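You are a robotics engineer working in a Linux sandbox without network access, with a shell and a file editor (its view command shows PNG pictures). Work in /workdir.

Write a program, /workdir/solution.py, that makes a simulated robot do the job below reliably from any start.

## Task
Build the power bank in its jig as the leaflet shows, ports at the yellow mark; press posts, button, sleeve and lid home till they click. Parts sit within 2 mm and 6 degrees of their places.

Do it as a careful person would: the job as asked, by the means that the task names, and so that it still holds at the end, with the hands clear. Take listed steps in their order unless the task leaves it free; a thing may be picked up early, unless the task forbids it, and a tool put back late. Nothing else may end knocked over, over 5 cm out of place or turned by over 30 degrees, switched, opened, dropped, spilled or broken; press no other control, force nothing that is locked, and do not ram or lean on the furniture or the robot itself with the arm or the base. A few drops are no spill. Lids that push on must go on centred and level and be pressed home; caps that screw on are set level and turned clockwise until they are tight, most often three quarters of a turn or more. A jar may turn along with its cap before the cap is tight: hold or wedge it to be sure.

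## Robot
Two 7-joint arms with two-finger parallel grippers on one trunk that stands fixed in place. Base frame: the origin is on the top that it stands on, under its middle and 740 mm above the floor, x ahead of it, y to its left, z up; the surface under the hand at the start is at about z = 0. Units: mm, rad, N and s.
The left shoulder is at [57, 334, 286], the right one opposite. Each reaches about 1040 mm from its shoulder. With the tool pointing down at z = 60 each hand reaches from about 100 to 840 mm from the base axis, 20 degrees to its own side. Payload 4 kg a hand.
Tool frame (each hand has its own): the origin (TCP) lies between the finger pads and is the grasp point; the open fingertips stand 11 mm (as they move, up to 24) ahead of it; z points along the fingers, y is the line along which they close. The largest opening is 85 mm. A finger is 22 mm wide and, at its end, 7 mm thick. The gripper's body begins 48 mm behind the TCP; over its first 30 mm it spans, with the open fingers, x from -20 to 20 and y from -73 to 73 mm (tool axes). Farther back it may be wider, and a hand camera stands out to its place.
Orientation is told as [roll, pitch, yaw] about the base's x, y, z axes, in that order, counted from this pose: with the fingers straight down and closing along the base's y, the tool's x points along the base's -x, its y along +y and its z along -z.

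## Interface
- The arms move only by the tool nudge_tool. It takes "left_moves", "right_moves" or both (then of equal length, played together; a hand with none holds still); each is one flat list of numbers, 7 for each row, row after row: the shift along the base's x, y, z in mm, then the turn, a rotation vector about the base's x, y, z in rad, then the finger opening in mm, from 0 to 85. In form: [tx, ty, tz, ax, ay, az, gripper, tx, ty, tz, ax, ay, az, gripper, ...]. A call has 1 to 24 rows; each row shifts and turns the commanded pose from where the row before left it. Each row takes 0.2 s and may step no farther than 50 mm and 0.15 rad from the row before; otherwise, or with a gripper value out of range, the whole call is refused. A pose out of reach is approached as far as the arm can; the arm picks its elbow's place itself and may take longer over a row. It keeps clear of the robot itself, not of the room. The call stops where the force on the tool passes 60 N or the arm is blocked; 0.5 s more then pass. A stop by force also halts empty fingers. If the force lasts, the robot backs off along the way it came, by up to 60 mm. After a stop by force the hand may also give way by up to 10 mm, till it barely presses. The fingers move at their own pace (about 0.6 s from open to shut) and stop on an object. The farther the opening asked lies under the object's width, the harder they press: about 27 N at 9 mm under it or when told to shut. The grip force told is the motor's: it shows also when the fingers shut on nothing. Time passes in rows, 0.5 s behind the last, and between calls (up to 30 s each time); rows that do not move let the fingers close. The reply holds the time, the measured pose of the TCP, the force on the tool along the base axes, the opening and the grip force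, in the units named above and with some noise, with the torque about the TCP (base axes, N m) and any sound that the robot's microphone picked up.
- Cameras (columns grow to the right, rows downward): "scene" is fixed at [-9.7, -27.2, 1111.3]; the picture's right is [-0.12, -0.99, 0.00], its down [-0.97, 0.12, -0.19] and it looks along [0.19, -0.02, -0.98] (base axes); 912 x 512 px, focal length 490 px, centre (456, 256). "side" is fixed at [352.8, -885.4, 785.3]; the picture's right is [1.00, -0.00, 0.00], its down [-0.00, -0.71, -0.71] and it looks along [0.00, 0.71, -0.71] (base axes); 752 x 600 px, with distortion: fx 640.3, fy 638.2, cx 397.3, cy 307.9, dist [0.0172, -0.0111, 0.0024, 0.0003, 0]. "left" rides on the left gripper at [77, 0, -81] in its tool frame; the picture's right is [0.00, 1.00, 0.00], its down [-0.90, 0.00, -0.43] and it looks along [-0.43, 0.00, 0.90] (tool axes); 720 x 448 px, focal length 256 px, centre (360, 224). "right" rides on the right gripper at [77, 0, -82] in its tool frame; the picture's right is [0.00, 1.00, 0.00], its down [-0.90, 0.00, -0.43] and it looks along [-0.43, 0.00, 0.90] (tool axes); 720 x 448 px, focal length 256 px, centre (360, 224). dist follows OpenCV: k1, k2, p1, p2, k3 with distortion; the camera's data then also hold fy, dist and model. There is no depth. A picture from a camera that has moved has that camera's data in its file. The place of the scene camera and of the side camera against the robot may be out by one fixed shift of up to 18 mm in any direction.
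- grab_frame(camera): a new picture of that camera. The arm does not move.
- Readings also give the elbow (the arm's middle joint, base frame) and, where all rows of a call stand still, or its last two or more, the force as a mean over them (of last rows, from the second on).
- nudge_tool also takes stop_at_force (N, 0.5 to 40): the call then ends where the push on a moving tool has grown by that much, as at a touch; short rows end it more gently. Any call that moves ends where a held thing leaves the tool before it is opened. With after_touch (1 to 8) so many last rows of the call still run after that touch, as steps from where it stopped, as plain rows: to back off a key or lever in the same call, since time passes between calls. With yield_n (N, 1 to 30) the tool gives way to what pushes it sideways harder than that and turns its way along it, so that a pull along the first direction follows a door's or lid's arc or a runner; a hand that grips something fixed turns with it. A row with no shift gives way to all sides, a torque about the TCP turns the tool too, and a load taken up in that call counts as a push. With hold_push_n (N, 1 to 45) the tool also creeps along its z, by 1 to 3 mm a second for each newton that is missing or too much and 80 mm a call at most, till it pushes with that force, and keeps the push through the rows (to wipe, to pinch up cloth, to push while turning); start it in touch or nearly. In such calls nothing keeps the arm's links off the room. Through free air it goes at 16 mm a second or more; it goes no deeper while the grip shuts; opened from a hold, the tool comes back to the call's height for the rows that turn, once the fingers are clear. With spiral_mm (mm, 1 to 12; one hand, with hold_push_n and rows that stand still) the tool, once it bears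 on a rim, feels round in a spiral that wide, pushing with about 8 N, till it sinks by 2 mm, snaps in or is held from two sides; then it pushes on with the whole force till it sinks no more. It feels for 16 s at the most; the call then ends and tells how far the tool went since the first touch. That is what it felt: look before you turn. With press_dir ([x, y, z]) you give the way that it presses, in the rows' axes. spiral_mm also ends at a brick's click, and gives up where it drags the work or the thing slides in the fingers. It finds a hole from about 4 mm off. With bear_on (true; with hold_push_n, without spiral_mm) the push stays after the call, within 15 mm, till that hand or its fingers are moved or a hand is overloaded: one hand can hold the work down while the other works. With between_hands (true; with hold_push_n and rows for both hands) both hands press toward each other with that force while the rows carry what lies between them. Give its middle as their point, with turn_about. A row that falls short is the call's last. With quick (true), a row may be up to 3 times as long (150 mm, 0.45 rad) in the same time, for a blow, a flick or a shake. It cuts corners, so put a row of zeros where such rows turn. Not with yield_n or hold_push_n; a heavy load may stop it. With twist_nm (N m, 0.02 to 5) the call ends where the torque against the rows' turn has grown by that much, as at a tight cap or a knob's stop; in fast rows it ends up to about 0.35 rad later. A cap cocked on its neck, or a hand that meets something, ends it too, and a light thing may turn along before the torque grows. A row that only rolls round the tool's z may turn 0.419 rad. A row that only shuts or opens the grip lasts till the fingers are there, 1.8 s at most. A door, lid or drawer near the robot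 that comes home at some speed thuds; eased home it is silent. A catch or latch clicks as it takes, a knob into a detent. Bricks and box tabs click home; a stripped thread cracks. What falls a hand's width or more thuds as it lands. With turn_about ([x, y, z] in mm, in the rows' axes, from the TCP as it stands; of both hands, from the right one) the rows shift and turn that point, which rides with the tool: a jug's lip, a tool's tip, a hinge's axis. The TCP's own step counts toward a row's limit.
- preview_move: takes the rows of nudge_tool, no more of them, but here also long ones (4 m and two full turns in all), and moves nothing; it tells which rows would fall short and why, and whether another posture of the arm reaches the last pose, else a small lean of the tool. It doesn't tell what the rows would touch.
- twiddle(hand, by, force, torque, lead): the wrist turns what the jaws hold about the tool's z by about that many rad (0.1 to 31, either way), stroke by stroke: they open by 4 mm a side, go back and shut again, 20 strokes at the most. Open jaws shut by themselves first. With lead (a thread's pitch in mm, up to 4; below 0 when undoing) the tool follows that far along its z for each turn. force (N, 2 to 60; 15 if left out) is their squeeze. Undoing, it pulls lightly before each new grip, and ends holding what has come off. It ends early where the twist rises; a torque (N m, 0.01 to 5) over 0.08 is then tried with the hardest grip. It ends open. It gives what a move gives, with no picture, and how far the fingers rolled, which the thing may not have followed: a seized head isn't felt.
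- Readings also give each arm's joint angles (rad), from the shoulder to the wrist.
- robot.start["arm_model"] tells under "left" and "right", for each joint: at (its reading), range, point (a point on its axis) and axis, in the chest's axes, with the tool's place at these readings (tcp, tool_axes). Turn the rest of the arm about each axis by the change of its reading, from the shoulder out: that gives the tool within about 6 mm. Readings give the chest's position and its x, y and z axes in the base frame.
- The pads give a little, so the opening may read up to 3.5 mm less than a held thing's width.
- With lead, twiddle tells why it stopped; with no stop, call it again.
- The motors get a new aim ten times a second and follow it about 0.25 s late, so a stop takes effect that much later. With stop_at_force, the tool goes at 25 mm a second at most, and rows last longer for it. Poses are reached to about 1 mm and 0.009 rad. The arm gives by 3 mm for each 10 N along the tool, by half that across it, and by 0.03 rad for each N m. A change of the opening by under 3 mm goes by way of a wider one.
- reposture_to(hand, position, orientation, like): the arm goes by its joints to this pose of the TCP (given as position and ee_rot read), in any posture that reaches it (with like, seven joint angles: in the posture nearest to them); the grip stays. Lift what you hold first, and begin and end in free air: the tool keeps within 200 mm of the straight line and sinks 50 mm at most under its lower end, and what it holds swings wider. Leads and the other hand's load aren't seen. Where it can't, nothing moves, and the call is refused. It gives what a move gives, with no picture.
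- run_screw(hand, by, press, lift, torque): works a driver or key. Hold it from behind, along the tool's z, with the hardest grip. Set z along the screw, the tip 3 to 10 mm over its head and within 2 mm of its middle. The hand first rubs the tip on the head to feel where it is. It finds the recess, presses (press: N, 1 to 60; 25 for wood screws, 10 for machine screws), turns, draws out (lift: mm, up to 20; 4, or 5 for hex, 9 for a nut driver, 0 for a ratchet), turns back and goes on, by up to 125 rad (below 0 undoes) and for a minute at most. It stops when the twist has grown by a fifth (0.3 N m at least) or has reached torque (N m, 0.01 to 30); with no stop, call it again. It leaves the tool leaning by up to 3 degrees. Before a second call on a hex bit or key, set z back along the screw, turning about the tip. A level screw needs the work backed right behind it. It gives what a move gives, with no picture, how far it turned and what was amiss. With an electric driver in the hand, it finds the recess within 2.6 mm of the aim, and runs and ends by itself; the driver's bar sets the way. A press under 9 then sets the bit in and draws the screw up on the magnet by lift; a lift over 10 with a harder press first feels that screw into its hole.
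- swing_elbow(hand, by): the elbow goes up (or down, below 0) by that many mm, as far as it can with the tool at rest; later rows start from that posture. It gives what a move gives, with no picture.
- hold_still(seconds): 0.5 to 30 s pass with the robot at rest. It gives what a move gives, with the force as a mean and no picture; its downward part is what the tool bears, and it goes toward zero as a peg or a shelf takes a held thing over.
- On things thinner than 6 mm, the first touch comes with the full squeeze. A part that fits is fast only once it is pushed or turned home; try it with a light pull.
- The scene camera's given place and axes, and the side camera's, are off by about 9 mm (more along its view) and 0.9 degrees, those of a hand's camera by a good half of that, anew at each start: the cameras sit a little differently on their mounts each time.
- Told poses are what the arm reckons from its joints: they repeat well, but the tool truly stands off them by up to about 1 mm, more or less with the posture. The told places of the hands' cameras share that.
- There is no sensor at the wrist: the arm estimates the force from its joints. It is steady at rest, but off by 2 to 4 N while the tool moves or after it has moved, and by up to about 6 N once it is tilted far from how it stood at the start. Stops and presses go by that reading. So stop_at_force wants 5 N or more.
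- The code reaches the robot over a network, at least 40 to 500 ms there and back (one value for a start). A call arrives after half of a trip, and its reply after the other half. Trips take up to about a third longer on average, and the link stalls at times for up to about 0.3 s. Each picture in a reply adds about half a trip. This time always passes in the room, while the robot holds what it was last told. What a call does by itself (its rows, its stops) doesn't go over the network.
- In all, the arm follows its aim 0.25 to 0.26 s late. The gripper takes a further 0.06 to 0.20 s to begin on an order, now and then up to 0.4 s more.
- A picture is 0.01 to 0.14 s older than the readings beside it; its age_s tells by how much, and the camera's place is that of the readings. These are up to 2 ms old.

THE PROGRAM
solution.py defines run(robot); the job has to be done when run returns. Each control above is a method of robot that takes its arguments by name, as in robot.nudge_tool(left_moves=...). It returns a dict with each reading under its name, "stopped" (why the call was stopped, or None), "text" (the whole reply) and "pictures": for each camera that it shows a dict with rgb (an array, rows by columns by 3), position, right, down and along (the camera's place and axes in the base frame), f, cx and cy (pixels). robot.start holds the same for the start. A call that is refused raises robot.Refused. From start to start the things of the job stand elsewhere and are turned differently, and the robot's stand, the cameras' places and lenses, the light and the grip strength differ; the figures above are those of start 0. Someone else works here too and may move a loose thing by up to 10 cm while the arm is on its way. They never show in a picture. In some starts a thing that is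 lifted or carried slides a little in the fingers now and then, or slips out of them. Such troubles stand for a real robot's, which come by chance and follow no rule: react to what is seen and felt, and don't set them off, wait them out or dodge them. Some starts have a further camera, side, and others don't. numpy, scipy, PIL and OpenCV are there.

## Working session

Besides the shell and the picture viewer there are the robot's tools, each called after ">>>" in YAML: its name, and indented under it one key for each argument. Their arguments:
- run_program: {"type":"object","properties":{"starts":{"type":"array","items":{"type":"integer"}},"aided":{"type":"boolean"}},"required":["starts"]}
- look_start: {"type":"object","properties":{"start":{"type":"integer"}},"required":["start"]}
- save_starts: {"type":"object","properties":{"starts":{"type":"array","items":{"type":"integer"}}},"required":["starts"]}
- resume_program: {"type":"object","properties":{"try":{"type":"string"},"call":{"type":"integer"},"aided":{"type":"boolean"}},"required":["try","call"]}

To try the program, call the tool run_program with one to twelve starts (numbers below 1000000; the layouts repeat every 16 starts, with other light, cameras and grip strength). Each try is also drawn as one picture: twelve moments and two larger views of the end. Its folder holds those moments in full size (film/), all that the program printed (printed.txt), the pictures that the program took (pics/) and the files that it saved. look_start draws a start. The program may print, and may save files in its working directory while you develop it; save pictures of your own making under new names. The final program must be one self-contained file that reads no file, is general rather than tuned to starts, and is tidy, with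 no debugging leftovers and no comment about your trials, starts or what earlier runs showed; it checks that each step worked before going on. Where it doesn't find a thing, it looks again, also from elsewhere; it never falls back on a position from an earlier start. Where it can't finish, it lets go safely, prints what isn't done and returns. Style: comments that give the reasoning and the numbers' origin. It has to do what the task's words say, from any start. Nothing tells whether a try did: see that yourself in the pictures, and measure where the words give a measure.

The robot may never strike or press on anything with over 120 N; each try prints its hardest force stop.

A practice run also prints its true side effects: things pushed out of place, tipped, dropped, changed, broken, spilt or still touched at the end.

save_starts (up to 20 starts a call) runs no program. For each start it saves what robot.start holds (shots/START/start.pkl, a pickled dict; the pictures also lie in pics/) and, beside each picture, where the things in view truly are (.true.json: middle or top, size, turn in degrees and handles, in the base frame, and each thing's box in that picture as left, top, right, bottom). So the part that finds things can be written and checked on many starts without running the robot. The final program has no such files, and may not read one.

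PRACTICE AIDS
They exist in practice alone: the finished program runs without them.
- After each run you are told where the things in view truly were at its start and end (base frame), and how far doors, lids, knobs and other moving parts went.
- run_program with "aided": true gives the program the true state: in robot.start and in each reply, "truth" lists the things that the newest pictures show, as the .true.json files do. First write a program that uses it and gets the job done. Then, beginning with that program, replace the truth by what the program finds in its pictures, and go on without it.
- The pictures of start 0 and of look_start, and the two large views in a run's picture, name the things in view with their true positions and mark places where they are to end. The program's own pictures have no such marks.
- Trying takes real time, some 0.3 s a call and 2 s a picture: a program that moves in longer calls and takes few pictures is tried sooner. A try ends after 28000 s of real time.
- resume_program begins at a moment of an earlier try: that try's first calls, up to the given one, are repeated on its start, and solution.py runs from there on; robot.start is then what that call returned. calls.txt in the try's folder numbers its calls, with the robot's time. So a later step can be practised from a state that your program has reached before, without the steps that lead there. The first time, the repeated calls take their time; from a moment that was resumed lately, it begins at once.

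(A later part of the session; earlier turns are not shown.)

```bash
cd /workdir; ls; wc -l src/*.py; cat mk.sh; cat src/80_build.py
```

```text
__pycache__
ba.py
base0.py
both.sh
cal0.pkl
crops.py
dev.py
devhead.py
devtail.py
drops.py
drops2.py
dump.py
e1.py
e2.py
e3.py
ed.py
ex_asm.py
ex_core.py
ex_fine.py
ex_show.py
kin.py
lay.py
lg.sh
mk.sh
mkcases.py
mkholds.py
mkres.py
mont.py
orth.py
pics
plot.py
runs
shots
show.py
solution.py
src
start0
t1.py
t10.py
t11.py
t12.py
t13.py
t14.py
t15.py
t16.py
t17.py
t18.py
t19.py
t2.py
t20.py
t21.py
t22.py
t23.py
t24.py
t25.py
t26.py
t27.py
t28.py
t29.py
t3.py
t30.py
t31.py
t32.py
t33.py
t34.py
t35.py
t36.py
t37.py
t38.py
t39.py
t4.py
t40.py
t41.py
t42.py
t43.py
t5.py
t6.py
t7.py
t8.py
t9.py
tri.py
x1.py
x2.py
x3.py
x4.py
x5.py
x6.py
   159 src/10_geometry.py
   208 src/20_shapes.py
   160 src/30_camera.py
   159 src/40_fit.py
    75 src/45_search.py
   151 src/46_things.py
   159 src/47_bench.py
   206 src/50_arm.py
    74 src/55_grasps.py
   302 src/60_plan.py
   313 src/70_work.py
   209 src/80_build.py
  2175 total
cd /workdir; cat src/*.py devhead.py devtail.py $1 > solution.py; python -m py_compile solution.py
# ---------------------------------------------------------------------------
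# Building
# ---------------------------------------------------------------------------

# The parts that click: where the fingertips press, from the part's middle, and
# their opening. Opened by 21 mm, the two 7 mm tips stand on the sleeve's long walls.
CLICKING = {"post": ((0,), 0), "button": ((0,), 0), "sleeve": ((0, -45, 45), 21), "lid": ((12, -70, 70), 0)}
# Offsets in the hand's axes for feeling for a hole. Its camera judges x worst.
PROBES = ((0, 0), (1.3, 0), (-1.3, 0), (0, 1.1), (0, -1.1), (2.8, 0), (-2.8, 0))
TOLERANCE = 2.0  # mm, from the task


def guided_points(kind):
    """Where a part's underside meets its guides."""
    return [(0, 0, 0)] if kind in ROUND else [(x, 0, 0) for x in POST_PLACES]


class Builder(Worker):
    @property
    def clicked(self):
        return self.readings["snaps"] > 0

    def measure_stack(self, views):
        """The stack has a mm of play in the jig, and each arm's reckoning is off by as much."""
        bench = self.bench
        shape, hiders = (bench.built, bench.jig.shape.hiders) if len(bench.built.marks) else (JIG, Boxes())
        stack, share = fit(shape, bench.jig.frame, views, (1.5, 1.5, 0.7, 0.003, 0.003, 0.01), hiders.at(bench.jig.frame))
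        if share < LIKELY:
            raise Mishap("what is in the jig does not look as it was built")
        bench.stack = stack

    def height(self, arm):
        """How high the held part's underside is over the jig's floor, at its higher end."""
        return apply(inverse(self.bench.stack) @ arm.tool @ arm.grip, guided_points(arm.held.kind))[:, 2].max()

    def lower(self, arm, height, force=7.0, pace=2.0):
        """Lower the held part to this height, or until it touches."""
        arm.feel(shift(z=height - self.height(arm)) @ arm.aim, force, pace)

    def is_below(self, arm, height):
        """Whether the held part has got this far down. A bar that catches at one end swings in the fingers instead."""
        if arm.held.kind not in ROUND or arm.has_lost():
            self.measure_grip(arm, free=False)
        return self.height(arm) < height

    def thread(self, arm, step, place):
        """Bring the part into its guides. It is measured in the same pictures as the stack, so errors cancel."""
        def hand_at(height):
            return shift(z=height - step.seat) @ self.bench.stack @ place @ inverse(arm.grip)

        self.go_over(arm, hand_at(step.entry))
        views = []
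        for side in (-35, 35, 0):
            arm.move(raised(pose(self.bench.stack[:3, 1] * side) @ hand_at(step.entry), arm.load_boxes()))
            views.append(self.measure_grip(arm))
        self.measure_stack(views)
        for probe in PROBES:
            self.lower(arm, step.entry + 8, pace=5)
            if self.readings["stopped"]:
                raise Mishap(f"the {step.kind} was stopped above its place")
            self.measure_stack(views + [self.measure_grip(arm, free=False)])
            offset = pose(arm.tool[:3, :2] @ probe * (1, 1, 0))
            arm.settle(offset @ hand_at(step.entry + 5), apply(arm.grip, guided_points(step.kind)), 0.3)
            self.lower(arm, step.entry - 5.5)
            if self.clicked or self.is_below(arm, step.entry - 2.5):
                return
            self.rise(arm)
            self.measure_grip(arm)
        raise Mishap(f"the {step.kind} does not go in")

    def seat(self, arm, step):
        """Push the threaded part down in the grip till it stops. Returns whether it is home."""
        clicks, home = step.kind in CLICKING, self.clicked
        unsure = step.kind in ALIKE_ENDS and arm.held.toppled  # it may be upside down, and must not be forced
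        with contextlib.suppress(Mishap):
            for force in (7, 14) if unsure else (7, 16, 22) if clicks else (7, 7):
                if not home and not arm.has_lost():
                    self.lower(arm, step.seat - 25, force, pace=2.5)
                    home = self.clicked if clicks else self.is_below(arm, step.seat + TOLERANCE)
        return home

    def pressing_pose(self, place, opening):
        """The arm, best the one already there, and its pose with the fingertips at this place in the stack."""
        options = [(arm, self.bench.stack @ hand_pose(place + Z * fingertip(opening), yaw))
                   for arm in self.arms for yaw in (0, PI)]
        options = [(arm, tool) for arm, tool in options if arm.reaches(tool, raised(tool, hand_boxes(0)))]
        if not options:
            raise Mishap("no hand can press there")
        return min(options, key=lambda option: length(step_between(option[0].aim, option[1]) * (1, 1, 1, 60, 60, 60)))

    def press(self, step):
        """Press a part that is in its guides home with the fingertips, harder each time."""
        spots, opening = CLICKING.get(step.kind, ((0,) if step.kind in ROUND else (-6, -45, 45), 0))
        solids = SHAPES[step.kind].solids
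        self.last_seen = apply(self.bench.stack, X * step.x)
        for force, spot in itertools.product((22, 34) if step.kind in CLICKING else (8, 16), spots):
            place = np.array([step.x + spot, 0, step.seat + solids.heights(X * spot)[0]])
            arm, goal = self.pressing_pose(place, opening)
            self.go_over(arm, goal)
            arm.set_opening(opening)
            arm.feel(shift(z=10) @ goal)
            arm.feel(shift(z=-15) @ goal, force, pace=2)
            proud = arm.tool[2, 3] - goal[2, 3]
            self.rise(arm)
            # Pressed in the middle, a part is down only if both its ends are.
            if self.clicked or (step.kind not in CLICKING and spot == spots[0] and abs(proud) < TOLERANCE):
                return
        raise Mishap(f"the {step.kind} does not go home")

    def fit_part(self, step):
        arm, place = self.fetch(step)
        self.thread(arm, step, place)
        thing, home = arm.held, self.seat(arm, step)
        # Let go before its click, a post would topple. It may also have been stood up on the wrong end.
        if not home and step.kind in ALIKE_ENDS and (thing.toppled or step.kind == "post"):
            bottom = (arm.tool @ arm.grip)[:3, 3]
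            if thing.toppled:
                arm.expect(Thing(step.kind, arm.grip).turned_over().frame)
            if step.kind == "post":  # drawn straight up it jams and lifts the foot; leaning inward frees it
                lean = -0.12 * np.sign(step.x) * self.bench.stack[:3, 1]
                arm.move(shift(z=12) @ turn_about(bottom, lean) @ arm.aim, pace=2)
            raise Mishap(f"the {step.kind} does not click")
        arm.let_go()
        arm.move(shift(z=25) @ arm.aim, pace=10)
        if not home:
            self.press(step)
        self.rise(arm)

    def recover(self, step):
        """Get clear after a mishap and find out where the part is. Returns whether it is home after all."""
        for arm in self.arms:
            if arm.has_lost() or (arm.held and self.clicked):
                self.last_seen = arm.tool[:3, 3]
                arm.let_go()
            self.rise(arm)
        if self.clicked:
            return True
        place, self.last_seen = self.last_seen, None
        if arm := self.holder():
            arm.setbacks += 1
            if arm.setbacks > 2:
                self.set_down(arm)
            else:
                self.measure_grip(arm)
        elif place is not None:
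            views = self.look_around(place)
            thing = self.bench.on_stack(views, step)
            if not thing:
                self.bench.find_parts(TableMap(views, place[:2] - 230, place[:2] + 230), views, self.missing(), 1)
            elif step.kind == "post" or (inverse(self.bench.stack) @ thing.frame)[2, 3] > step.entry - 2.5:
                self.bench.loose.append(thing)
            else:
                self.press(step)
                return True
        return False

    def do_step(self, step):
        self.readings["snaps"], self.last_seen, self.surveys_left, self.bench.kept_free = 0, None, 3, Boxes()
        for attempt in range(10):
            try:
                if not (attempt and self.recover(step)):
                    self.fit_part(step)
                self.bench.built += SHAPES[step.kind].at(shift(step.x, 0, step.seat))
                return True
            except Mishap as mishap:
                print(f"{step.kind}: {mishap}")
        return False

    def secure(self):
        """After a pop, press the parts that click again, the newest first."""
        for step in reversed(STEPS[:len(STEPS) - len(self.todo)]):
            if self.readings["pops"] > 0 and step.kind in CLICKING:
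                self.readings["snaps"] = 0
                with contextlib.suppress(Mishap):
                    self.press(step)
                self.readings["pops"] -= self.readings["snaps"]

    def withdraw(self):
        if arm := self.holder():
            with contextlib.suppress(Mishap):
                self.set_down(arm)
        if arm := self.holder():  # with no better place, on whatever is below it
            arm.feel(shift(z=-arm.aim[2, 3]) @ arm.aim, force=5, pace=3)
            arm.let_go()
        for arm in self.arms:
            try:
                self.park(arm)
            except Mishap as mishap:
                print(mishap)

    def build(self):
        views = self.survey()
        self.bench.first_places = [(thing.kind, thing.middle) for thing in self.bench.loose]
        if not self.missing() and min(thing.share for thing in self.bench.loose) > FAIR:
            self.bench.first_views = views
        while self.bench.jig and self.todo and self.do_step(self.todo[0]):
            self.todo.pop(0)
            self.secure()
        self.withdraw()
        if self.todo:
            print("Not fitted:", ", ".join(step.kind for step in self.todo))
        elif self.readings["pops"] > 0:
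            print("All parts are fitted, but a catch has sprung open and does not take again.")
        else:
            print("The power bank is built.")


def run(robot):
    Builder(robot).build()
```

```bash
cd /workdir; cat src/10_geometry.py src/20_shapes.py
```

```text
import contextlib
import copy
import itertools
from collections import Counter, namedtuple
from functools import lru_cache

import cv2
import numpy as np
from scipy import ndimage
from scipy.optimize import least_squares, linprog
from scipy.spatial import cKDTree
from scipy.spatial.transform import Rotation

# ---------------------------------------------------------------------------
# Geometry. A pose is a 4 x 4 matrix; lengths are in mm, angles in rad.
# ---------------------------------------------------------------------------

PI = np.pi
X, Y, Z = np.eye(3)


def unit(v):
    v = np.asarray(v, float)
    return v / np.maximum(np.linalg.norm(v, axis=-1, keepdims=True), 1e-9)


def length(v):
    return np.linalg.norm(v, axis=-1)


def pose(place=(0, 0, 0), axes=np.eye(3)):
    result = np.eye(4)
    result[:3, :3], result[:3, 3] = axes, place
    return result


def shift(x=0.0, y=0.0, z=0.0):
    return pose((x, y, z))


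def turn(vector):
    return pose(axes=cv2.Rodrigues(np.array(vector, float))[0])


def turn_of(frame):
    return Rotation.from_matrix(frame[:3, :3]).as_rotvec()


def turn_about(point, vector):
    return pose(point) @ turn(vector) @ pose(-np.asarray(point))


def inverse(frame):
    return pose(-frame[:3, :3].T @ frame[:3, 3], frame[:3, :3].T)


def apply(frame, points):
    return np.asarray(points, float) @ frame[:3, :3].T + frame[:3, 3]


def swing(a, b):
    """The shortest turn, as a rotation vector, that takes direction a to b."""
    normal = np.cross(a, b)
    return unit(normal) * np.arctan2(length(normal), np.dot(a, b))


def yaw_of(frame):
    return np.arctan2(frame[1, 0], frame[0, 0])


def tilt_of(frame):
    return np.arccos(np.clip(frame[2, 2], -1, 1))


CORNERS = np.array(list(itertools.product((-1.0, 1.0), repeat=3)))


class Boxes:
    """A set of oriented boxes: what hides an edge, and what a hand must miss."""

    def __init__(self, frames=(), halves=()):
        self.frames = np.reshape(frames, (-1, 4, 4))
        self.halves = np.reshape(halves, (-1, 3))

    def __add__(self, other):
        return Boxes(np.concatenate([self.frames, other.frames]),
                     np.concatenate([self.halves, other.halves]))

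    def __getitem__(self, which):
        return Boxes(self.frames[which], self.halves[which])

    @property
    def middles(self):
        return self.frames[:, :3, 3]

    def at(self, frame):
        return Boxes(frame @ self.frames, self.halves)

    def grown(self, margin):
        return Boxes(self.frames, np.maximum(self.halves + margin, 0.01))

    def corners(self):
        offsets = (CORNERS * self.halves[:, None]) @ self.frames[:, :3, :3].transpose(0, 2, 1)
        return offsets + self.frames[:, None, :3, 3]

    def bounds(self):
        corners = self.corners().reshape(-1, 3)
        return np.array([corners.min(axis=0), corners.max(axis=0)])

    def local(self, points):
        return (np.reshape(points, (1, -1, 3)) - self.frames[:, None, :3, 3]) @ self.frames[:, :3, :3]

    def gaps(self, points):
        """Signed distance of every point (columns) from every box (rows)."""
        beyond = np.abs(self.local(points)) - self.halves[:, None]
        return length(np.maximum(beyond, 0)) + np.minimum(beyond.max(axis=-1), 0)

    def heights(self, points):
        """The top of the highest of these level boxes over or under each point."""
        over = (np.abs(self.local(points)) < self.halves[:, None])[..., :2].all(axis=-1)
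        return (over * (self.frames[:, 2, 3] + self.halves[:, 2])[:, None]).max(axis=0, initial=0)

    def near(self, points, radius):
        return self[self.gaps(points).min(axis=1) < radius]

    def clearance(self, other):
        """The least gap between two sets of boxes, by separating axes; below 0 they overlap."""
        mine, theirs = np.broadcast_arrays(self.frames[:, None], other.frames[None])
        a, b = mine[..., :3, :3].swapaxes(-1, -2), theirs[..., :3, :3].swapaxes(-1, -2)
        crossed = np.cross(a[:, :, :, None], b[:, :, None]).reshape(*a.shape[:2], 9, 3) + 1e-6 * X
        axes = np.concatenate([a, b, unit(crossed)], axis=2)
        apart = np.abs(axes @ (mine - theirs)[..., :3, 3:])
        reach = (np.abs(axes @ mine[..., :3, :3]) @ self.halves[:, None, :, None]
                 + np.abs(axes @ theirs[..., :3, :3]) @ other.halves[None, :, :, None])
        return (apart - reach).max(axis=2).min(initial=1e3)

    def hide(self, eye, points):
        """Which points have a box between them and the eye (slab test)."""
        start = self.local(eye)
        ray = self.local(points) - start
        ray[np.abs(ray) < 1e-9] = 1e-9
        a, b = (-self.halves[:, None] - start) / ray, (self.halves[:, None] - start) / ray
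        enter, leave = np.minimum(a, b).max(axis=-1), np.maximum(a, b).min(axis=-1)
        return ((enter < leave) & (enter < 1) & (leave > 0)).any(axis=0)


def extents(*spans):
    """Each extent is given as a (low, high) pair, or as a half size."""
    return np.array([np.sort(s) if np.ndim(s) else (-s, s) for s in spans], float)


def box(x, y, z):
    spans = extents(x, y, z)
    return Boxes(pose(spans.mean(axis=1)), (spans[:, 1] - spans[:, 0]) / 2)


def union(boxes):
    return sum(boxes, Boxes())

# ---------------------------------------------------------------------------
# What the things look like. The sizes were measured in close pictures; x runs
# along the bank, with the ports at -x, and z = 0 is the underside.
# ---------------------------------------------------------------------------

ANY, STEEL, DARK, WHITE, YELLOW, BLUE, RED, ORANGE, GLOSSY_ORANGE, GREEN, BRASS = range(11)
# A colour is a stretch from pale to full in the plane of log(red / green) and
# log(blue / green), with a tolerance, and a range of brightness (table = 105).
COLOURS = np.array([
    (0, 0, 0, 0.01, 9, -99, 999),
    (-0.05, 0.05, 0.03, -0.06, 0.17, -99, 999),
    (0, 0, -0.05, -0.05, 0.17, -99, 105),
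    (0, 0, 0.03, -0.06, 0.15, 105, 999),
    (0.1, -0.5, 0.17, -1.1, 0.15, 110, 999),
    (-0.1, 0.28, -0.4, 0.55, 0.15, -99, 999),
    (0.45, -0.04, 1.25, -0.12, 0.17, -99, 999),
    (0.42, -0.38, 0.7, -0.9, 0.15, -99, 999),
    (0.2, -0.05, 0.7, -0.9, 0.15, -99, 999),
    (-0.2, -0.32, -0.7, -0.6, 0.15, -99, 999),
    (0.15, -0.52, 0.28, -1.2, 0.15, -99, 999)], np.float32)


class Shape:
    """Solid boxes, and points along the outlines of the faces.

    Each row of `marks` holds a point, the way out of its face, the face's
    normal, the length of outline that it stands for and the face's colour.
    The flank of a rod has no normal: there the point lies on the axis, and
    the way out is as long as the radius.
    """

    def __init__(self, marks=(), blocks=Boxes(), rods=Boxes(), grazing=0.12):
        self.marks, self.blocks, self.rods = np.reshape(marks, (-1, 11)), blocks, rods
        self.grazing = grazing  # a face that is seen at a flatter angle does not count
        self.solids = blocks + rods
        # Only what surely lies inside the shape is taken to hide an edge.
        self.hiders = (blocks + Boxes(rods.frames, rods.halves * (0.7, 0.7, 1))).grown(-0.15)

    def __add__(self, other):
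        return Shape(np.concatenate([self.marks, other.marks]), self.blocks + other.blocks, self.rods + other.rods)

    @property
    def middle(self):
        return self.solids.bounds().mean(axis=0)

    def at(self, frame):
        marks = self.marks.copy()
        marks[:, :9] = (marks[:, :9].reshape(-1, 3) @ frame[:3, :3].T).reshape(-1, 9)
        marks[:, :3] += frame[:3, 3]
        return Shape(marks, self.blocks.at(frame), self.rods.at(frame))

    def unlike(self, other):
        """The same solids with only those outlines that the other shape does not have."""
        point, out, normal = np.split(self.marks[:, :9], 3, axis=1)
        scale = np.repeat((1, 2, 2), 3)
        distance, twin = cKDTree(other.marks[:, :9] * scale).query(self.marks[:, :9] * scale)
        across = np.abs(((other.marks[twin, :3] - point) * out).sum(axis=1))
        own = (length(normal) > 0.5) & ((distance > 1.3) | (across > 0.5))
        return Shape(self.marks[own], self.blocks, self.rods, grazing=0.3)

    def outline(self, eye):
        """Points, tangents, ways out and colours of the faces turned to the eye."""
        point, out, normal, span, colour = np.split(self.marks.copy(), (3, 6, 9, 10), axis=1)
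        flank = length(normal) < 0.5
        axis, radius, sight = unit(out[flank]), length(out[flank])[:, None], eye - point[flank]
        sight -= axis * (sight * axis).sum(axis=1, keepdims=True)
        sine = np.minimum(radius / (length(sight)[:, None] + 1e-6), 1)
        normal[flank], out[flank] = unit(sight), np.cross(axis, unit(sight))
        point[flank] += radius * (out[flank] * np.sqrt(1 - sine ** 2) + normal[flank] * sine)
        facing = (unit(eye - point) * normal).sum(axis=1) > self.grazing
        tangent = np.cross(normal, out) * span
        return point[facing], tangent[facing], out[facing], colour[facing, 0].astype(int)


def marked(points, out, normal, span, colour):
    columns = [np.broadcast_to(v, points.shape) for v in (points, out, normal)]
    return Shape(np.column_stack(columns + [np.full((len(points), 2), (span, colour))]))


def stations(low, high):
    """Places about 1.2 mm apart along an edge, clear of its rounded corners."""
    inset = min(2.0, (high - low) / 4)
    return np.linspace(low + inset, high - inset, max(2, int((high - low - 2 * inset) / 1.2)))


def panel(x, y, z, colour, facing=1, out=1):
    """A level rectangle; with out = -1, a window in a face of that colour."""
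    spans, result = extents(x, y), Shape()
    for axis, side in itertools.product((0, 1), (0, 1)):
        along, across = np.eye(3)[[1 - axis, axis]]
        points = np.outer(stations(*spans[1 - axis]), along) + across * spans[axis, side] + Z * z
        result += marked(points, across * (2 * side - 1) * out, Z * facing, 1.2, colour)
    return result


def spokes(radius):
    angles = np.linspace(0, 2 * PI, int(2 * PI * radius / 0.8), endpoint=False)
    return np.outer(np.cos(angles), X) + np.outer(np.sin(angles), Y)


def disc(radius, z, colour, facing=1):
    return marked(spokes(radius) * radius + Z * z, spokes(radius), Z * facing, 1.2, colour)


def holes(places, radius, z, colour, facing=1):
    rim = marked(spokes(radius) * radius + Z * z, -spokes(radius), Z * facing, 1.2, colour)
    return sum((rim.at(shift(x)) for x in places), Shape())


def block(x, y, z, colour):
    spans, result = extents(x, y, z), Shape(blocks=box(x, y, z))
    for axis, side in itertools.product(range(3), (0, 1)):
        order = np.roll(range(3), 2 - axis)
        face = panel(*spans[order[:2]], spans[axis, side], colour, facing=2 * side - 1)
        result += face.at(pose(axes=np.eye(3)[:, order]))
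    return result


def topped(x, y, z, colour=WHITE):
    """A metal box of which only the top has a steady look."""
    return Shape(blocks=box(x, y, z)) + panel(x, y, z[1], colour)


def rod(radius, low, high, colour):
    result, around = Shape(rods=box(radius, radius, (low, high))), spokes(radius)
    for end, way in ((low, -Z), (high, Z)):
        result += marked(around * radius + Z * end, way, around, 1.2, colour)
        result += marked(np.outer(stations(low, high), Z), way * radius, 0, 1.2, colour)
    return result


def both_ends(shape):
    return shape + shape.at(turn(Z * PI))


POST_PLACES, CELL_PLACES, SWITCH_PLACE = (-73, 73), (-55, -33, -11, 11, 33, 55), 48
MAT_TOP, JIG_TOP = 8, 22

RACK = block(95, 16, (0, 14), WHITE) + holes((-75, -25, 25), 9.5, 14, WHITE) + holes((75,), 4.5, 14, WHITE)
# The jig's origin is the middle of its pocket's floor. The sides of its steel
# stops mirror the room, so only their tops count.
JIG = (panel(103.3, 37.1, -0.6, DARK) + Shape(blocks=box(103, 37, (MAT_TOP - JIG_TOP, -0.6)))
       + both_ends(topped((84.2, 89.5), 20.5, (0, 4.3)) + topped((66.5, 83), (16, 20.5), (0, 4.3))
                   + topped((66.5, 83), (-20.5, -16), (0, 4.3)))
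       + panel((-103, -92), 34.2, 0, YELLOW) + panel((-92, -45), (-34.2, -24), 0, YELLOW))


def bar(height, colour):
    """A part that is threaded on the two posts."""
    return (block(79.9, 11.95, (0, height), colour) + holes(POST_PLACES, 4.4, height, colour)
            + holes(POST_PLACES, 4.4, 0, colour, facing=-1))


def rail(colour):
    """The metal strip shows on both faces, its contact spots only on top."""
    return (bar(4.2, colour) + panel(66.2, 4.1, 4.2, colour, out=-1) + panel(66.2, 4.1, 0, colour, -1, out=-1)
            + holes(CELL_PLACES, 2.5, 4.2, ANY))


def socket(x, half_width):
    """Of a board that has rolled over, only the sockets' flanks tell which end is which."""
    flanks = (panel(x, (1, 12.8), side * half_width, STEEL, facing=side).at(turn(X * PI / 2)) for side in (-1, 1))
    return sum(flanks, topped(x, half_width, (1, 12.8), STEEL))


def lid_openings(z, facing):
    windows = [panel((x - w, x + w), h, z, WHITE, facing, out=-1)
               for x, w, h in ((-52, 8.3, 4.5), (-28, 8.3, 4.5), (-6, 5.5, 2.8))]
    return sum(windows, holes((SWITCH_PLACE,), 6.2, z, WHITE, facing))


SHAPES = {
    "jig": JIG,
    "rack": RACK,
    "foot": block(82.9, 14.85, (0, 6), DARK) + block(80.1, 12.05, (6, 10), DARK) + holes(POST_PLACES, 4.8, 10, DARK),
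    "post": rod(4, 1.3, 87.7, BRASS) + disc(2.7, 89, BRASS) + disc(2.7, 0, BRASS, facing=-1),
    "minus rail": rail(BLUE),
    "plus rail": rail(RED),
    "deep spacer": (bar(20, DARK) + holes(CELL_PLACES, 10.4, 20, DARK) + holes(CELL_PLACES, 9.55, 19.9, DARK)
                    + holes(CELL_PLACES, 9.55, 0, DARK, -1)),
    "cell": (rod(9, 0.6, 64.4, GREEN) + disc(8.8, 64.7, GREEN) + disc(8.8, 0.3, GREEN, facing=-1)
             + disc(6.75, 65, ANY) + disc(6.45, 0, ANY, facing=-1)
             + rod(3.4, 65, 66.8, ANY) + disc(3.4, 66.8, ANY)),
    "shallow spacer": bar(12, WHITE) + holes(CELL_PLACES, 5.3, 12, WHITE) + holes(CELL_PLACES, 10.45, 0, WHITE, -1),
    "board": (bar(1.4, GREEN) + socket((-59.3, -44.7), 3.4) + socket((-35.3, -20.7), 3.4) + socket((-10.5, -1.5), 1.7)
              + topped((44.6, 51.4), 3.4, (1, 4.5), STEEL)),
    "button": (rod(5, 0, 9.5, ORANGE) + disc(5.2, 9.2, ORANGE) + disc(4.3, 10, GLOSSY_ORANGE)
               + disc(5, 0, ORANGE, facing=-1)),
    "sleeve": (block(83, 14.9, (0, 88), BLUE) + panel(80.9, 12.8, 88, BLUE, out=-1)
               + panel(80.9, 12.8, 0, BLUE, -1, out=-1)),
    "lid": block(80.1, 12, (0, 4.5), WHITE) + block(83, 15, (4.5, 10), WHITE) + lid_openings(10, 1) + lid_openings(0, -1),
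}

# The leaflet's steps. `x` is the part's place along the bank; `entry` and `seat`
# are the heights of its underside over the jig's floor where it first meets
# what is built, and where it is home.
Step = namedtuple("Step", "kind x entry seat")
STEPS = [Step("foot", 0, 5, 0),
         *(Step("post", x, 10, 2) for x in POST_PLACES),
         Step("minus rail", 0, 91, 10),
         Step("deep spacer", 0, 91, 14),
         *(Step("cell", x, 34, 14) for x in CELL_PLACES),
         Step("shallow spacer", 0, 91, 70),
         Step("plus rail", 0, 91, 82),
         Step("board", 0, 91, 86),
         Step("button", SWITCH_PLACE, 95, 90),
         Step("sleeve", 0, 91, 6),
         Step("lid", 0, 101, 89.5)]
```

```bash
cd /workdir; cat src/30_camera.py src/40_fit.py src/45_search.py
```

```text
# ---------------------------------------------------------------------------
# The gripper's shape, and the hand cameras
# ---------------------------------------------------------------------------

def fingertip(opening):
    """How far the fingertips stand ahead of the TCP.

    The fingers swing on 57 mm links, which gives the data sheet's 11 mm when
    open and 24 mm when shut.
    """
    return np.sqrt(57.15 ** 2 - (opening / 2 - 5.3) ** 2) - 33.0


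def link_box(start, end, half_width):
    """A link between two joints, which are given by their y and z."""
    start, end = np.r_[0, start], np.r_[0, end]
    return box(half_width, 7, length(end - start) / 2 + 6).at(pose((start + end) / 2) @ turn(swing(Z, end - start)))


def gripper_boxes(opening):
    """Fingers, links and palm in the tool frame, as the other hand's camera shows them."""
    tip, inner = fingertip(opening), opening / 2
    finger = (box(11, (inner, inner + 7.5), (tip - 40, tip))
              + box(8, (inner + 7, inner + 11), (tip - 14, tip - 4))
              + box(8, (inner + 7, inner + 14), (tip - 42, tip - 11))
              + box(14, (inner + 1, inner + 30), (tip - 62, tip - 41))
              + link_box((12.7, -78), (inner + 7.4, tip - 48), 19.5)
              + link_box((60, -82), (inner + 26, tip - 59), 15))
    return finger + finger.at(turn(Z * PI)) + box(20, 30, (-140, -50)) + box(38, 43, (-140, -68))


# The camera in the tool frame, by the data sheet.
NOMINAL_MOUNT = pose((76.8, 0, -81.4), np.array([[0, 1, 0], unit([-0.9028, 0, -0.43]),
                                                 unit([-0.43, 0, 0.9028])]).T)


class Lens:
    """What is learnt about one hand camera: its mounting error and colour cast."""

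    def __init__(self):
        self.error = np.eye(4)
        self.gain = np.ones(3, np.float32)


class View:
    """One picture of a hand camera."""

    def __init__(self, picture, tool, opening, lens):
        self.rgb = np.ascontiguousarray(picture["rgb"], np.uint8)
        self.tool, self.opening, self.lens = tool, opening, lens
        self.f, self.mask = picture["f"], None
        self.hiders = Boxes()  # what is in the way in this picture only
        self.centre = np.array([picture["cx"], picture["cy"]]) - 0.5  # pixel centres
        # The told camera and the told tool each have a small error of their
        # own, so the mean of the two is taken.
        axes = np.array([picture["right"], picture["down"], picture["along"]]).T
        by_tool = tool @ NOMINAL_MOUNT
        gap = inverse(by_tool) @ pose(picture["position"], axes)
        self.told = by_tool @ pose(gap[:3, 3] / 2) @ turn(turn_of(gap) / 2)

    @property
    def frame(self):
        return self.told @ self.lens.error

    @property
    def eye(self):
        return self.frame[:3, 3]

    def in_hand(self, hiders):
        """The same picture with the tool frame as its world: held things stand still in it."""
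        view, back = copy.copy(self), inverse(self.tool)
        view.told, view.tool = back @ self.told, np.eye(4)
        # Between the pads a thing shows in front of the fingers, so they are not masked but only hide.
        view.hiders = hiders.at(back) + gripper_boxes(self.opening + 1.5)
        view.mask = np.pad(np.ones_like(self.rgb[4:-4, 4:-4, 0]), 4)
        return view

    def project(self, points):
        local = apply(inverse(self.frame), points)
        return local[..., :2] / np.maximum(local[..., 2:], 1.0) * self.f + self.centre

    def shows(self, points):
        """Which points lie in the picture, and not behind the hand's own fingers."""
        if self.mask is None:
            self.mask = cv2.erode(self.free_mask(), np.ones((7, 7), np.uint8), borderValue=0)
        pixels = np.clip(self.project(points) + 0.5, 0, np.subtract(self.mask.shape[::-1], 1)).astype(int)
        return self.mask[pixels[..., 1], pixels[..., 0]] > 0

    def free_mask(self):
        """1 where the picture shows the room, 0 on the hand's own fingers."""
        mask = np.ones(self.rgb.shape[:2], np.uint8)
        for corners in self.project(gripper_boxes(self.opening).grown(1.5).at(self.tool).corners()):
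            cv2.fillConvexPoly(mask, cv2.convexHull(corners.astype(np.int32)), 0)
        return mask


def sample(image, pixels, interpolation=cv2.INTER_LINEAR):
    pixels = pixels.astype(np.float32)
    return cv2.remap(image, pixels[..., 0], pixels[..., 1], interpolation)


def balance_colours(views):
    """Make the greys grey, and give the table a set brightness."""
    pixels = np.concatenate([view.rgb[:250:8, ::8].reshape(-1, 3) for view in views]) + 1.0
    ratios = pixels / pixels[:, 1:2]
    cast = np.median(ratios[np.abs(np.log(ratios)).max(axis=1) < 0.15], axis=0)
    views[0].lens.gain = (105 / np.median(pixels[:, 1]) / cast).astype(np.float32)


def matched_rays(views):
    """Features seen in two views each: the view numbers and the camera rays."""
    sift = cv2.SIFT_create(nfeatures=900, contrastThreshold=0.02, enable_precise_upscale=True)
    features = []
    for view in views:
        mask = cv2.erode(view.free_mask(), np.ones((25, 25), np.uint8))
        keys, descriptors = sift.detectAndCompute(cv2.cvtColor(view.rgb, cv2.COLOR_RGB2GRAY), mask)
        sharp = [n for n, key in enumerate(keys) if key.size < 7]  # big blobs are placed loosely
        rays = unit([[*(keys[n].pt - view.centre), view.f] for n in sharp])
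        features.append((rays, descriptors[sharp]) if len(sharp) > 2 else None)
    numbers, rays = [], []
    for i, j in itertools.combinations(range(len(views)), 2):
        if features[i] and features[j] and length(views[i].eye - views[j].eye) > 25:
            for best, second in cv2.BFMatcher().knnMatch(features[i][1], features[j][1], k=2):
                if best.distance < 0.7 * second.distance:
                    numbers.append((i, j))
                    rays.append((features[i][0][best.queryIdx], features[j][0][best.trainIdx]))
    return np.array(numbers), np.array(rays)


def feature_points(views):
    """Where the features lie whose two rays meet, at a fair angle."""
    numbers, rays = matched_rays(views)
    frames = np.array([view.frame for view in views])[numbers]
    first, second = np.einsum("nkij,nkj->kni", frames[..., :3, :3], rays)
    base, normal = frames[:, 1, :3, 3] - frames[:, 0, :3, 3], np.cross(first, second)
    distance = (np.cross(base, second) * normal).sum(axis=1) / (length(normal) ** 2 + 1e-9)
    meet = (np.abs((base * unit(normal)).sum(axis=1)) < 0.8) & (length(normal) > 0.15) & (distance > 0)
    return (frames[:, 0, :3, 3] + first * distance[:, None])[meet]


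def calibrate_by_features(views):
    """Find the mounting error that makes the rays to each feature meet."""
    numbers, rays = matched_rays(views)
    told = np.array([view.told for view in views])

    def misses(error, keep):
        frames = (told @ pose(error[:3]) @ turn(error[3:]))[numbers[keep]]
        world = np.einsum("nkij,nkj->nki", frames[..., :3, :3], rays[keep])
        base = frames[:, 1, :3, 3] - frames[:, 0, :3, 3]
        spans = np.cross(base[:, None], world)
        return views[0].f * (spans[:, 0] * world[:, 1]).sum(axis=1) / length(spans.reshape(-1, 6))

    error = np.zeros(6)
    # Pixels. A mount that is 10 mm and a degree off misses by up to about 15.
    for gate, scale in ((18, 3), (4, 0.6), (1.2, 0.2)):
        keep = np.abs(misses(error, slice(None))) < gate
        error = least_squares(misses, error, args=(keep,), loss="cauchy", f_scale=scale, x_scale="jac").x
    views[0].lens.error = pose(error[:3]) @ turn(error[3:])

# ---------------------------------------------------------------------------
# Fitting a shape to pictures
# ---------------------------------------------------------------------------

STEP = 0.5  # pixels between the samples of a profile


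def colour_match(rgb, colour):
    """How well each pixel fits a colour, from 0 to 1."""
    pale_x, pale_y, full_x, full_y, tolerance, darkest, brightest = np.moveaxis(COLOURS[colour], -1, 0)
    red, green, blue = np.moveaxis(rgb, -1, 0)
    x, y = np.log((red + 12) / (green + 12)) - pale_x, np.log((blue + 12) / (green + 12)) - pale_y
    run_x, run_y = full_x - pale_x, full_y - pale_y
    along = np.clip((x * run_x + y * run_y) / (run_x ** 2 + run_y ** 2), 0, 1)
    hue = np.exp(-0.5 * ((x - along * run_x) ** 2 + (y - along * run_y) ** 2) / tolerance ** 2)
    bright = np.maximum(np.maximum(red, green), blue)
    return hue * np.clip(np.minimum(bright - darkest, brightest - bright) / 60 + 0.5, 0, 1)


class Edges:
    """A shape's outline in one view, with the picture's edges across it."""

    def __init__(self, view, shape, hiders, spacing):
        self.view = view
        point, tangent, out, colour = shape.outline(view.eye)
        pixel = view.project(point)
        along = view.project(point + tangent) - pixel
        # Thin the points out to an even spacing in the picture.
        inside = view.shows(point)
        keep = np.flatnonzero(np.diff((length(along) * inside).cumsum() // spacing, prepend=0))
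        keep = keep[~(hiders + shape.hiders + view.hiders).hide(view.eye, point[keep])]
        self.point, self.pixel, self.colour = point[keep], pixel[keep], colour[keep]
        self.along = unit(along[keep])
        self.normal = self.along[:, ::-1] * (-1, 1)  # out of the face, as it is seen from the front

    def __len__(self):
        return len(self.point)

    def rates(self, pivot):
        """Pixels that each point moves outward per shift and turn of the pivot frame."""
        camera = self.view.frame
        local = apply(inverse(camera), self.point)
        push = np.column_stack([self.normal, -(self.normal * local[:, :2]).sum(axis=1) / local[:, 2]])
        push = (push * self.view.f / local[:, 2:]) @ camera[:3, :3].T @ pivot[:3, :3]
        return np.column_stack([push, np.cross(apply(inverse(pivot), self.point), push)])

    def scan(self, reach):
        """The edges within reach: how much each looks like the face's, and its offset."""
        steps = int(reach / STEP) + 6
        offsets = np.arange(-steps, steps + 1) * STEP
        line = self.pixel[:, None] + self.normal[:, None] * offsets[:, None]
        left, middle, right = (sample(self.view.rgb, line + self.along[:, None] * side, cv2.INTER_CUBIC)
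                               .astype(np.float32) for side in (-1, 0, 1))
        rgb = ndimage.gaussian_filter1d(left + middle + right, 1.1, axis=1) / 3
        slope = length(np.gradient(rgb, STEP, axis=1))
        sideways = ndimage.uniform_filter1d(length(right - left), 3, axis=1) / 2
        before, after = np.roll(slope, 1, axis=1), np.roll(slope, -1, axis=1)
        peak = (slope > before) & (slope >= after) & (np.abs(offsets) <= reach)
        where = offsets + STEP * 0.5 * (after - before) / np.maximum(2 * slope - before - after, 1e-3) * peak
        # Grain gives slopes of about 2 levels a pixel, more where it is bright.
        contrast = np.maximum(slope ** 2 - sideways ** 2, 0) / (2.5 + rgb.mean(axis=2) / 25) ** 2
        inner = colour_match(rgb * self.view.lens.gain, self.colour[:, None])
        inner = np.maximum(np.roll(inner, 2, axis=1), np.roll(inner, 4, axis=1))
        return peak * contrast / (1 + contrast) * (0.15 + 0.85 * inner), where


def moved(pivot, change):
    return pivot @ pose(change[:3]) @ turn(change[3:]) @ inverse(pivot)


def best_change(score, rates, spread, so_far):
    """Random search for the small move that puts most points on edges."""
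    random = np.random.default_rng(0)
    rows, middle = np.arange(len(score))[:, None] * score.shape[1], score.shape[1] // 2
    mean, scatter = np.zeros(6), np.eye(6)
    for _ in range(9):
        tries = mean + random.standard_normal((160, 6)) @ np.linalg.cholesky(scatter).T
        offsets = (rates * spread / STEP) @ tries.T
        blur = np.clip(0.5 * np.median(offsets.std(axis=1)), 1.2, 12)
        soft = np.minimum(ndimage.gaussian_filter1d(score, blur, axis=1) * blur * 2.5, 1)
        columns = np.clip(offsets + middle + 0.5, 0, 2 * middle).astype(int)
        merit = soft.ravel()[rows + columns].mean(axis=0) - 0.004 * ((tries + so_far / spread) ** 2).sum(axis=1)
        elite = tries[np.argsort(-merit)[:20]]
        mean, scatter = elite.mean(axis=0), 0.7 * np.cov(elite.T) + 0.3 * scatter
    return mean * spread


def nearest_edges(score, where, offsets, width):
    """For each point, the weight and offset of the best edge near it."""
    weights = score * np.exp(-0.5 * ((where - offsets[:, None]) / width) ** 2)
    best = (np.arange(len(score)), weights.argmax(axis=1))
    return weights[best], where[best]


def polish(score, where, rates, spread, so_far, worth=150):
    """Least squares on the nearest edges. Neighbours share their errors, so all
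    of them count as no more than `worth` edges that are good to a pixel."""
    change = np.zeros(len(spread))
    for width in (1.2, 1.0, 0.8, 0.6, 0.6):
        weight, offset = nearest_edges(score, where, rates @ change, width)
        weight = weight * worth / max(weight.sum(), worth)
        normal = rates.T @ (rates * weight[:, None]) + np.diag(spread ** -2.0)
        change = np.linalg.solve(normal, rates.T @ (weight * offset) - so_far / spread ** 2)
    return change


def fit(shape, frame, views, spread, hiders=Boxes(), pivot=None):
    """Move a shape from a guess onto its edges in the views.

    `spread` tells how far off the guess may be, in shifts and turns of the
    pivot frame (by default the shape's axes, at its middle). Returns the
    pose and the share of the outline that the pictures bear out.
    """
    pivot = frame @ pose(shape.middle) if pivot is None else pivot
    spread, total, share = np.array(spread, float), np.zeros(6), 0.0
    hiders = hiders.near(pivot[:3, 3], 250)
    for searching, spacing in ((True, 5), (False, 3), (False, 3)):
        placed = shape.at(moved(pivot, total) @ frame)
        outlines = [edges for view in views if len(edges := Edges(view, placed, hiders, spacing))]
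        if sum(map(len, outlines)) < 6:
            return frame, 0.0
        rates = np.concatenate([edges.rates(pivot) for edges in outlines])
        reach = np.clip(2.5 * np.percentile(length(rates * spread), 90), 3, 40) if searching else 3
        score, where = map(np.concatenate, zip(*(edges.scan(reach) for edges in outlines)))
        change = best_change(score, rates, spread, total) if searching else polish(score, where, rates, spread, total)
        total += change
        # Each axis needs its own support, or any long edge would pass for a bar.
        telling = unit(rates[:, :3]) ** 2 + 1e-3
        share = np.cbrt(np.prod(nearest_edges(score, where, rates @ change, 1.0)[0] @ telling / telling.sum(axis=0)))
    return moved(pivot, total) @ frame, share


def evidence(shape, views, hiders=Boxes(), chance=0.4):
    """The length of outline (half pixels) that the pictures bear out, beyond the share that chance would."""
    total = 0.0
    for view in views:
        if len(edges := Edges(view, shape, hiders, 1.5)):
            total += 3 * (nearest_edges(*edges.scan(3), np.zeros(len(edges)), 0.8)[0] - chance).sum()
    return total


def calibrate_by_shapes(views, things):
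    """Trim a camera's mount on level things of known height, and their places with it."""
    spread = np.array([(0.7, 1.0, 2.0, 0.002, 0.002, 0.002)] + [(2, 2, 0.01, 1e-4, 1e-4, 0.01)] * len(things)).ravel()
    total = np.zeros(len(spread))
    for _ in range(4):
        scans, rates = [], []
        for (number, thing), view in itertools.product(enumerate(things, 1), views):
            if len(edges := Edges(view, thing.shape.at(thing.frame), Boxes(), 10)):
                rate = np.zeros((len(edges), 1 + len(things), 6))
                rate[:, 0], rate[:, number] = -edges.rates(view.frame), edges.rates(thing.frame)
                scans.append(edges.scan(3))
                rates.append(rate.reshape(len(edges), -1))
        change = polish(*map(np.concatenate, (*zip(*scans), rates)), spread, total, worth=2000)
        total += change
        mount, *others = (moved(np.eye(4), step) for step in change.reshape(-1, 6))
        views[0].lens.error = views[0].lens.error @ mount
        for thing, move in zip(things, others):
            thing.frame = thing.frame @ move
# ---------------------------------------------------------------------------
# Searching the table for a shape
# ---------------------------------------------------------------------------

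GRID = 2.0  # mm for each pixel of a map


class TableMap:
    """Edges and colours on level planes, blended from the views that look most steeply down."""

    def __init__(self, views, low, high):
        self.low = np.array(low, float)
        self.size = tuple(int(n) for n in (high - self.low) / GRID)
        self.layers, self.planes = [self.flatten(view) for view in views], {}

    @staticmethod
    def flatten(view):
        """The view as a camera that looks straight down would have it."""
        slopes = np.arange(-200, 201) / 200
        rays = np.dstack([*np.meshgrid(slopes, slopes), -np.ones((401, 401))])
        points = view.eye + rays * view.eye[2]
        rgb = cv2.GaussianBlur(sample(view.rgb, view.project(points)) * view.lens.gain, (0, 0), 0.7)
        dx, dy = (cv2.Sobel(rgb, -1, *order, scale=1 / 8) for order in ((1, 0), (0, 1)))
        # An edge's direction is doubled, so that it is the same from either side.
        edges = np.dstack([(dx * dx - dy * dy).sum(axis=2), 2 * (dx * dy).sum(axis=2)])
        edges /= ((dx * dx + dy * dy).sum(axis=2) + (3 + rgb.mean(axis=2) / 20) ** 2)[..., None]
        weight = view.shows(points) * length(rays) ** -16 * (300 / view.eye[2]) ** 2
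        return view.eye, np.clip(rgb, 0, 255).astype(np.uint8), np.dstack([edges, weight]).astype(np.float32)

    def plane(self, height, colour):
        if (height, colour) not in self.planes:
            total = np.zeros((*self.size[::-1], 4), np.float32)
            for eye, rgb, rest in self.layers:
                weight = rest[..., 2:]
                layer = np.dstack([rest[..., :2], colour_match(rgb.astype(np.float32), colour), weight ** 0]) * weight
                scale = (eye[2] - height) / 200 / GRID
                to_map = np.column_stack([np.eye(2) * scale, (eye[:2] - self.low) / GRID - 200 * scale])
                total += cv2.warpAffine(layer, to_map, self.size)
            self.planes[height, colour] = cv2.GaussianBlur(total[..., :3] / (total[..., 3:] + 1e-4), (0, 0), 0.8)
        return self.planes[height, colour]

    @staticmethod
    def template(shape):
        """A shape seen from above: edges along its outline, its colour inside and not outside."""
        eye = Z * 1e5
        point, tangent, _, colour = shape.outline(eye)
        seen = ~shape.hiders.hide(eye, point)
        point, tangent, colour = point[seen], tangent[seen, :2], colour[seen]
        main, out, weight = np.bincount(colour).argmax(), unit(tangent)[:, ::-1] * (1, -1), length(tangent)
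        reach = int(np.abs(point[:, :2]).max() / GRID) + 3
        kernel = np.zeros((2 * reach + 1, 2 * reach + 1, 3), np.float32)
        for channel, offset, value in ((0, 0, out[:, 0] ** 2 - out[:, 1] ** 2), (1, 0, 2 * out[:, 0] * out[:, 1]),
                                       (2, -1.5, 0.6 * (colour == main)), (2, 3, -0.3 * (colour == main))):
            column, row = np.round((point[:, :2] + out * offset) / GRID + reach).astype(int).T
            np.add.at(kernel[..., channel], (row, column), value * weight / weight.sum())
        return kernel, np.median(point[:, 2]), main

    def guesses(self, shape, rest, yaws, supports, count):
        """The likeliest poses of a shape that rests in this way at one of these heights."""
        best, poses = np.full(self.size[::-1], -1, np.float32), []
        which = np.zeros(best.shape, int)
        for yaw in yaws:
            kernel, height, colour = self.template(shape.at(turn(Z * yaw) @ rest))
            for support in supports:
                plane = self.plane(8 * ((height + support) // 8) + 4, colour)
                plane = cv2.copyMakeBorder(plane, *[len(kernel) // 2] * 4, cv2.BORDER_CONSTANT)
                score = cv2.matchTemplate(plane, kernel, cv2.TM_CCORR)
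                which[score > best] = len(poses)
                best = np.maximum(best, score)
                poses.append(shift(z=support) @ turn(Z * yaw) @ rest)
        peaks = np.argwhere(best == ndimage.maximum_filter(best, 11))
        peaks = peaks[np.argsort(-best[tuple(peaks.T)])[:count]]
        return [shift(*(self.low + GRID * peak[::-1])) @ poses[which[tuple(peak)]] for peak in peaks]
```

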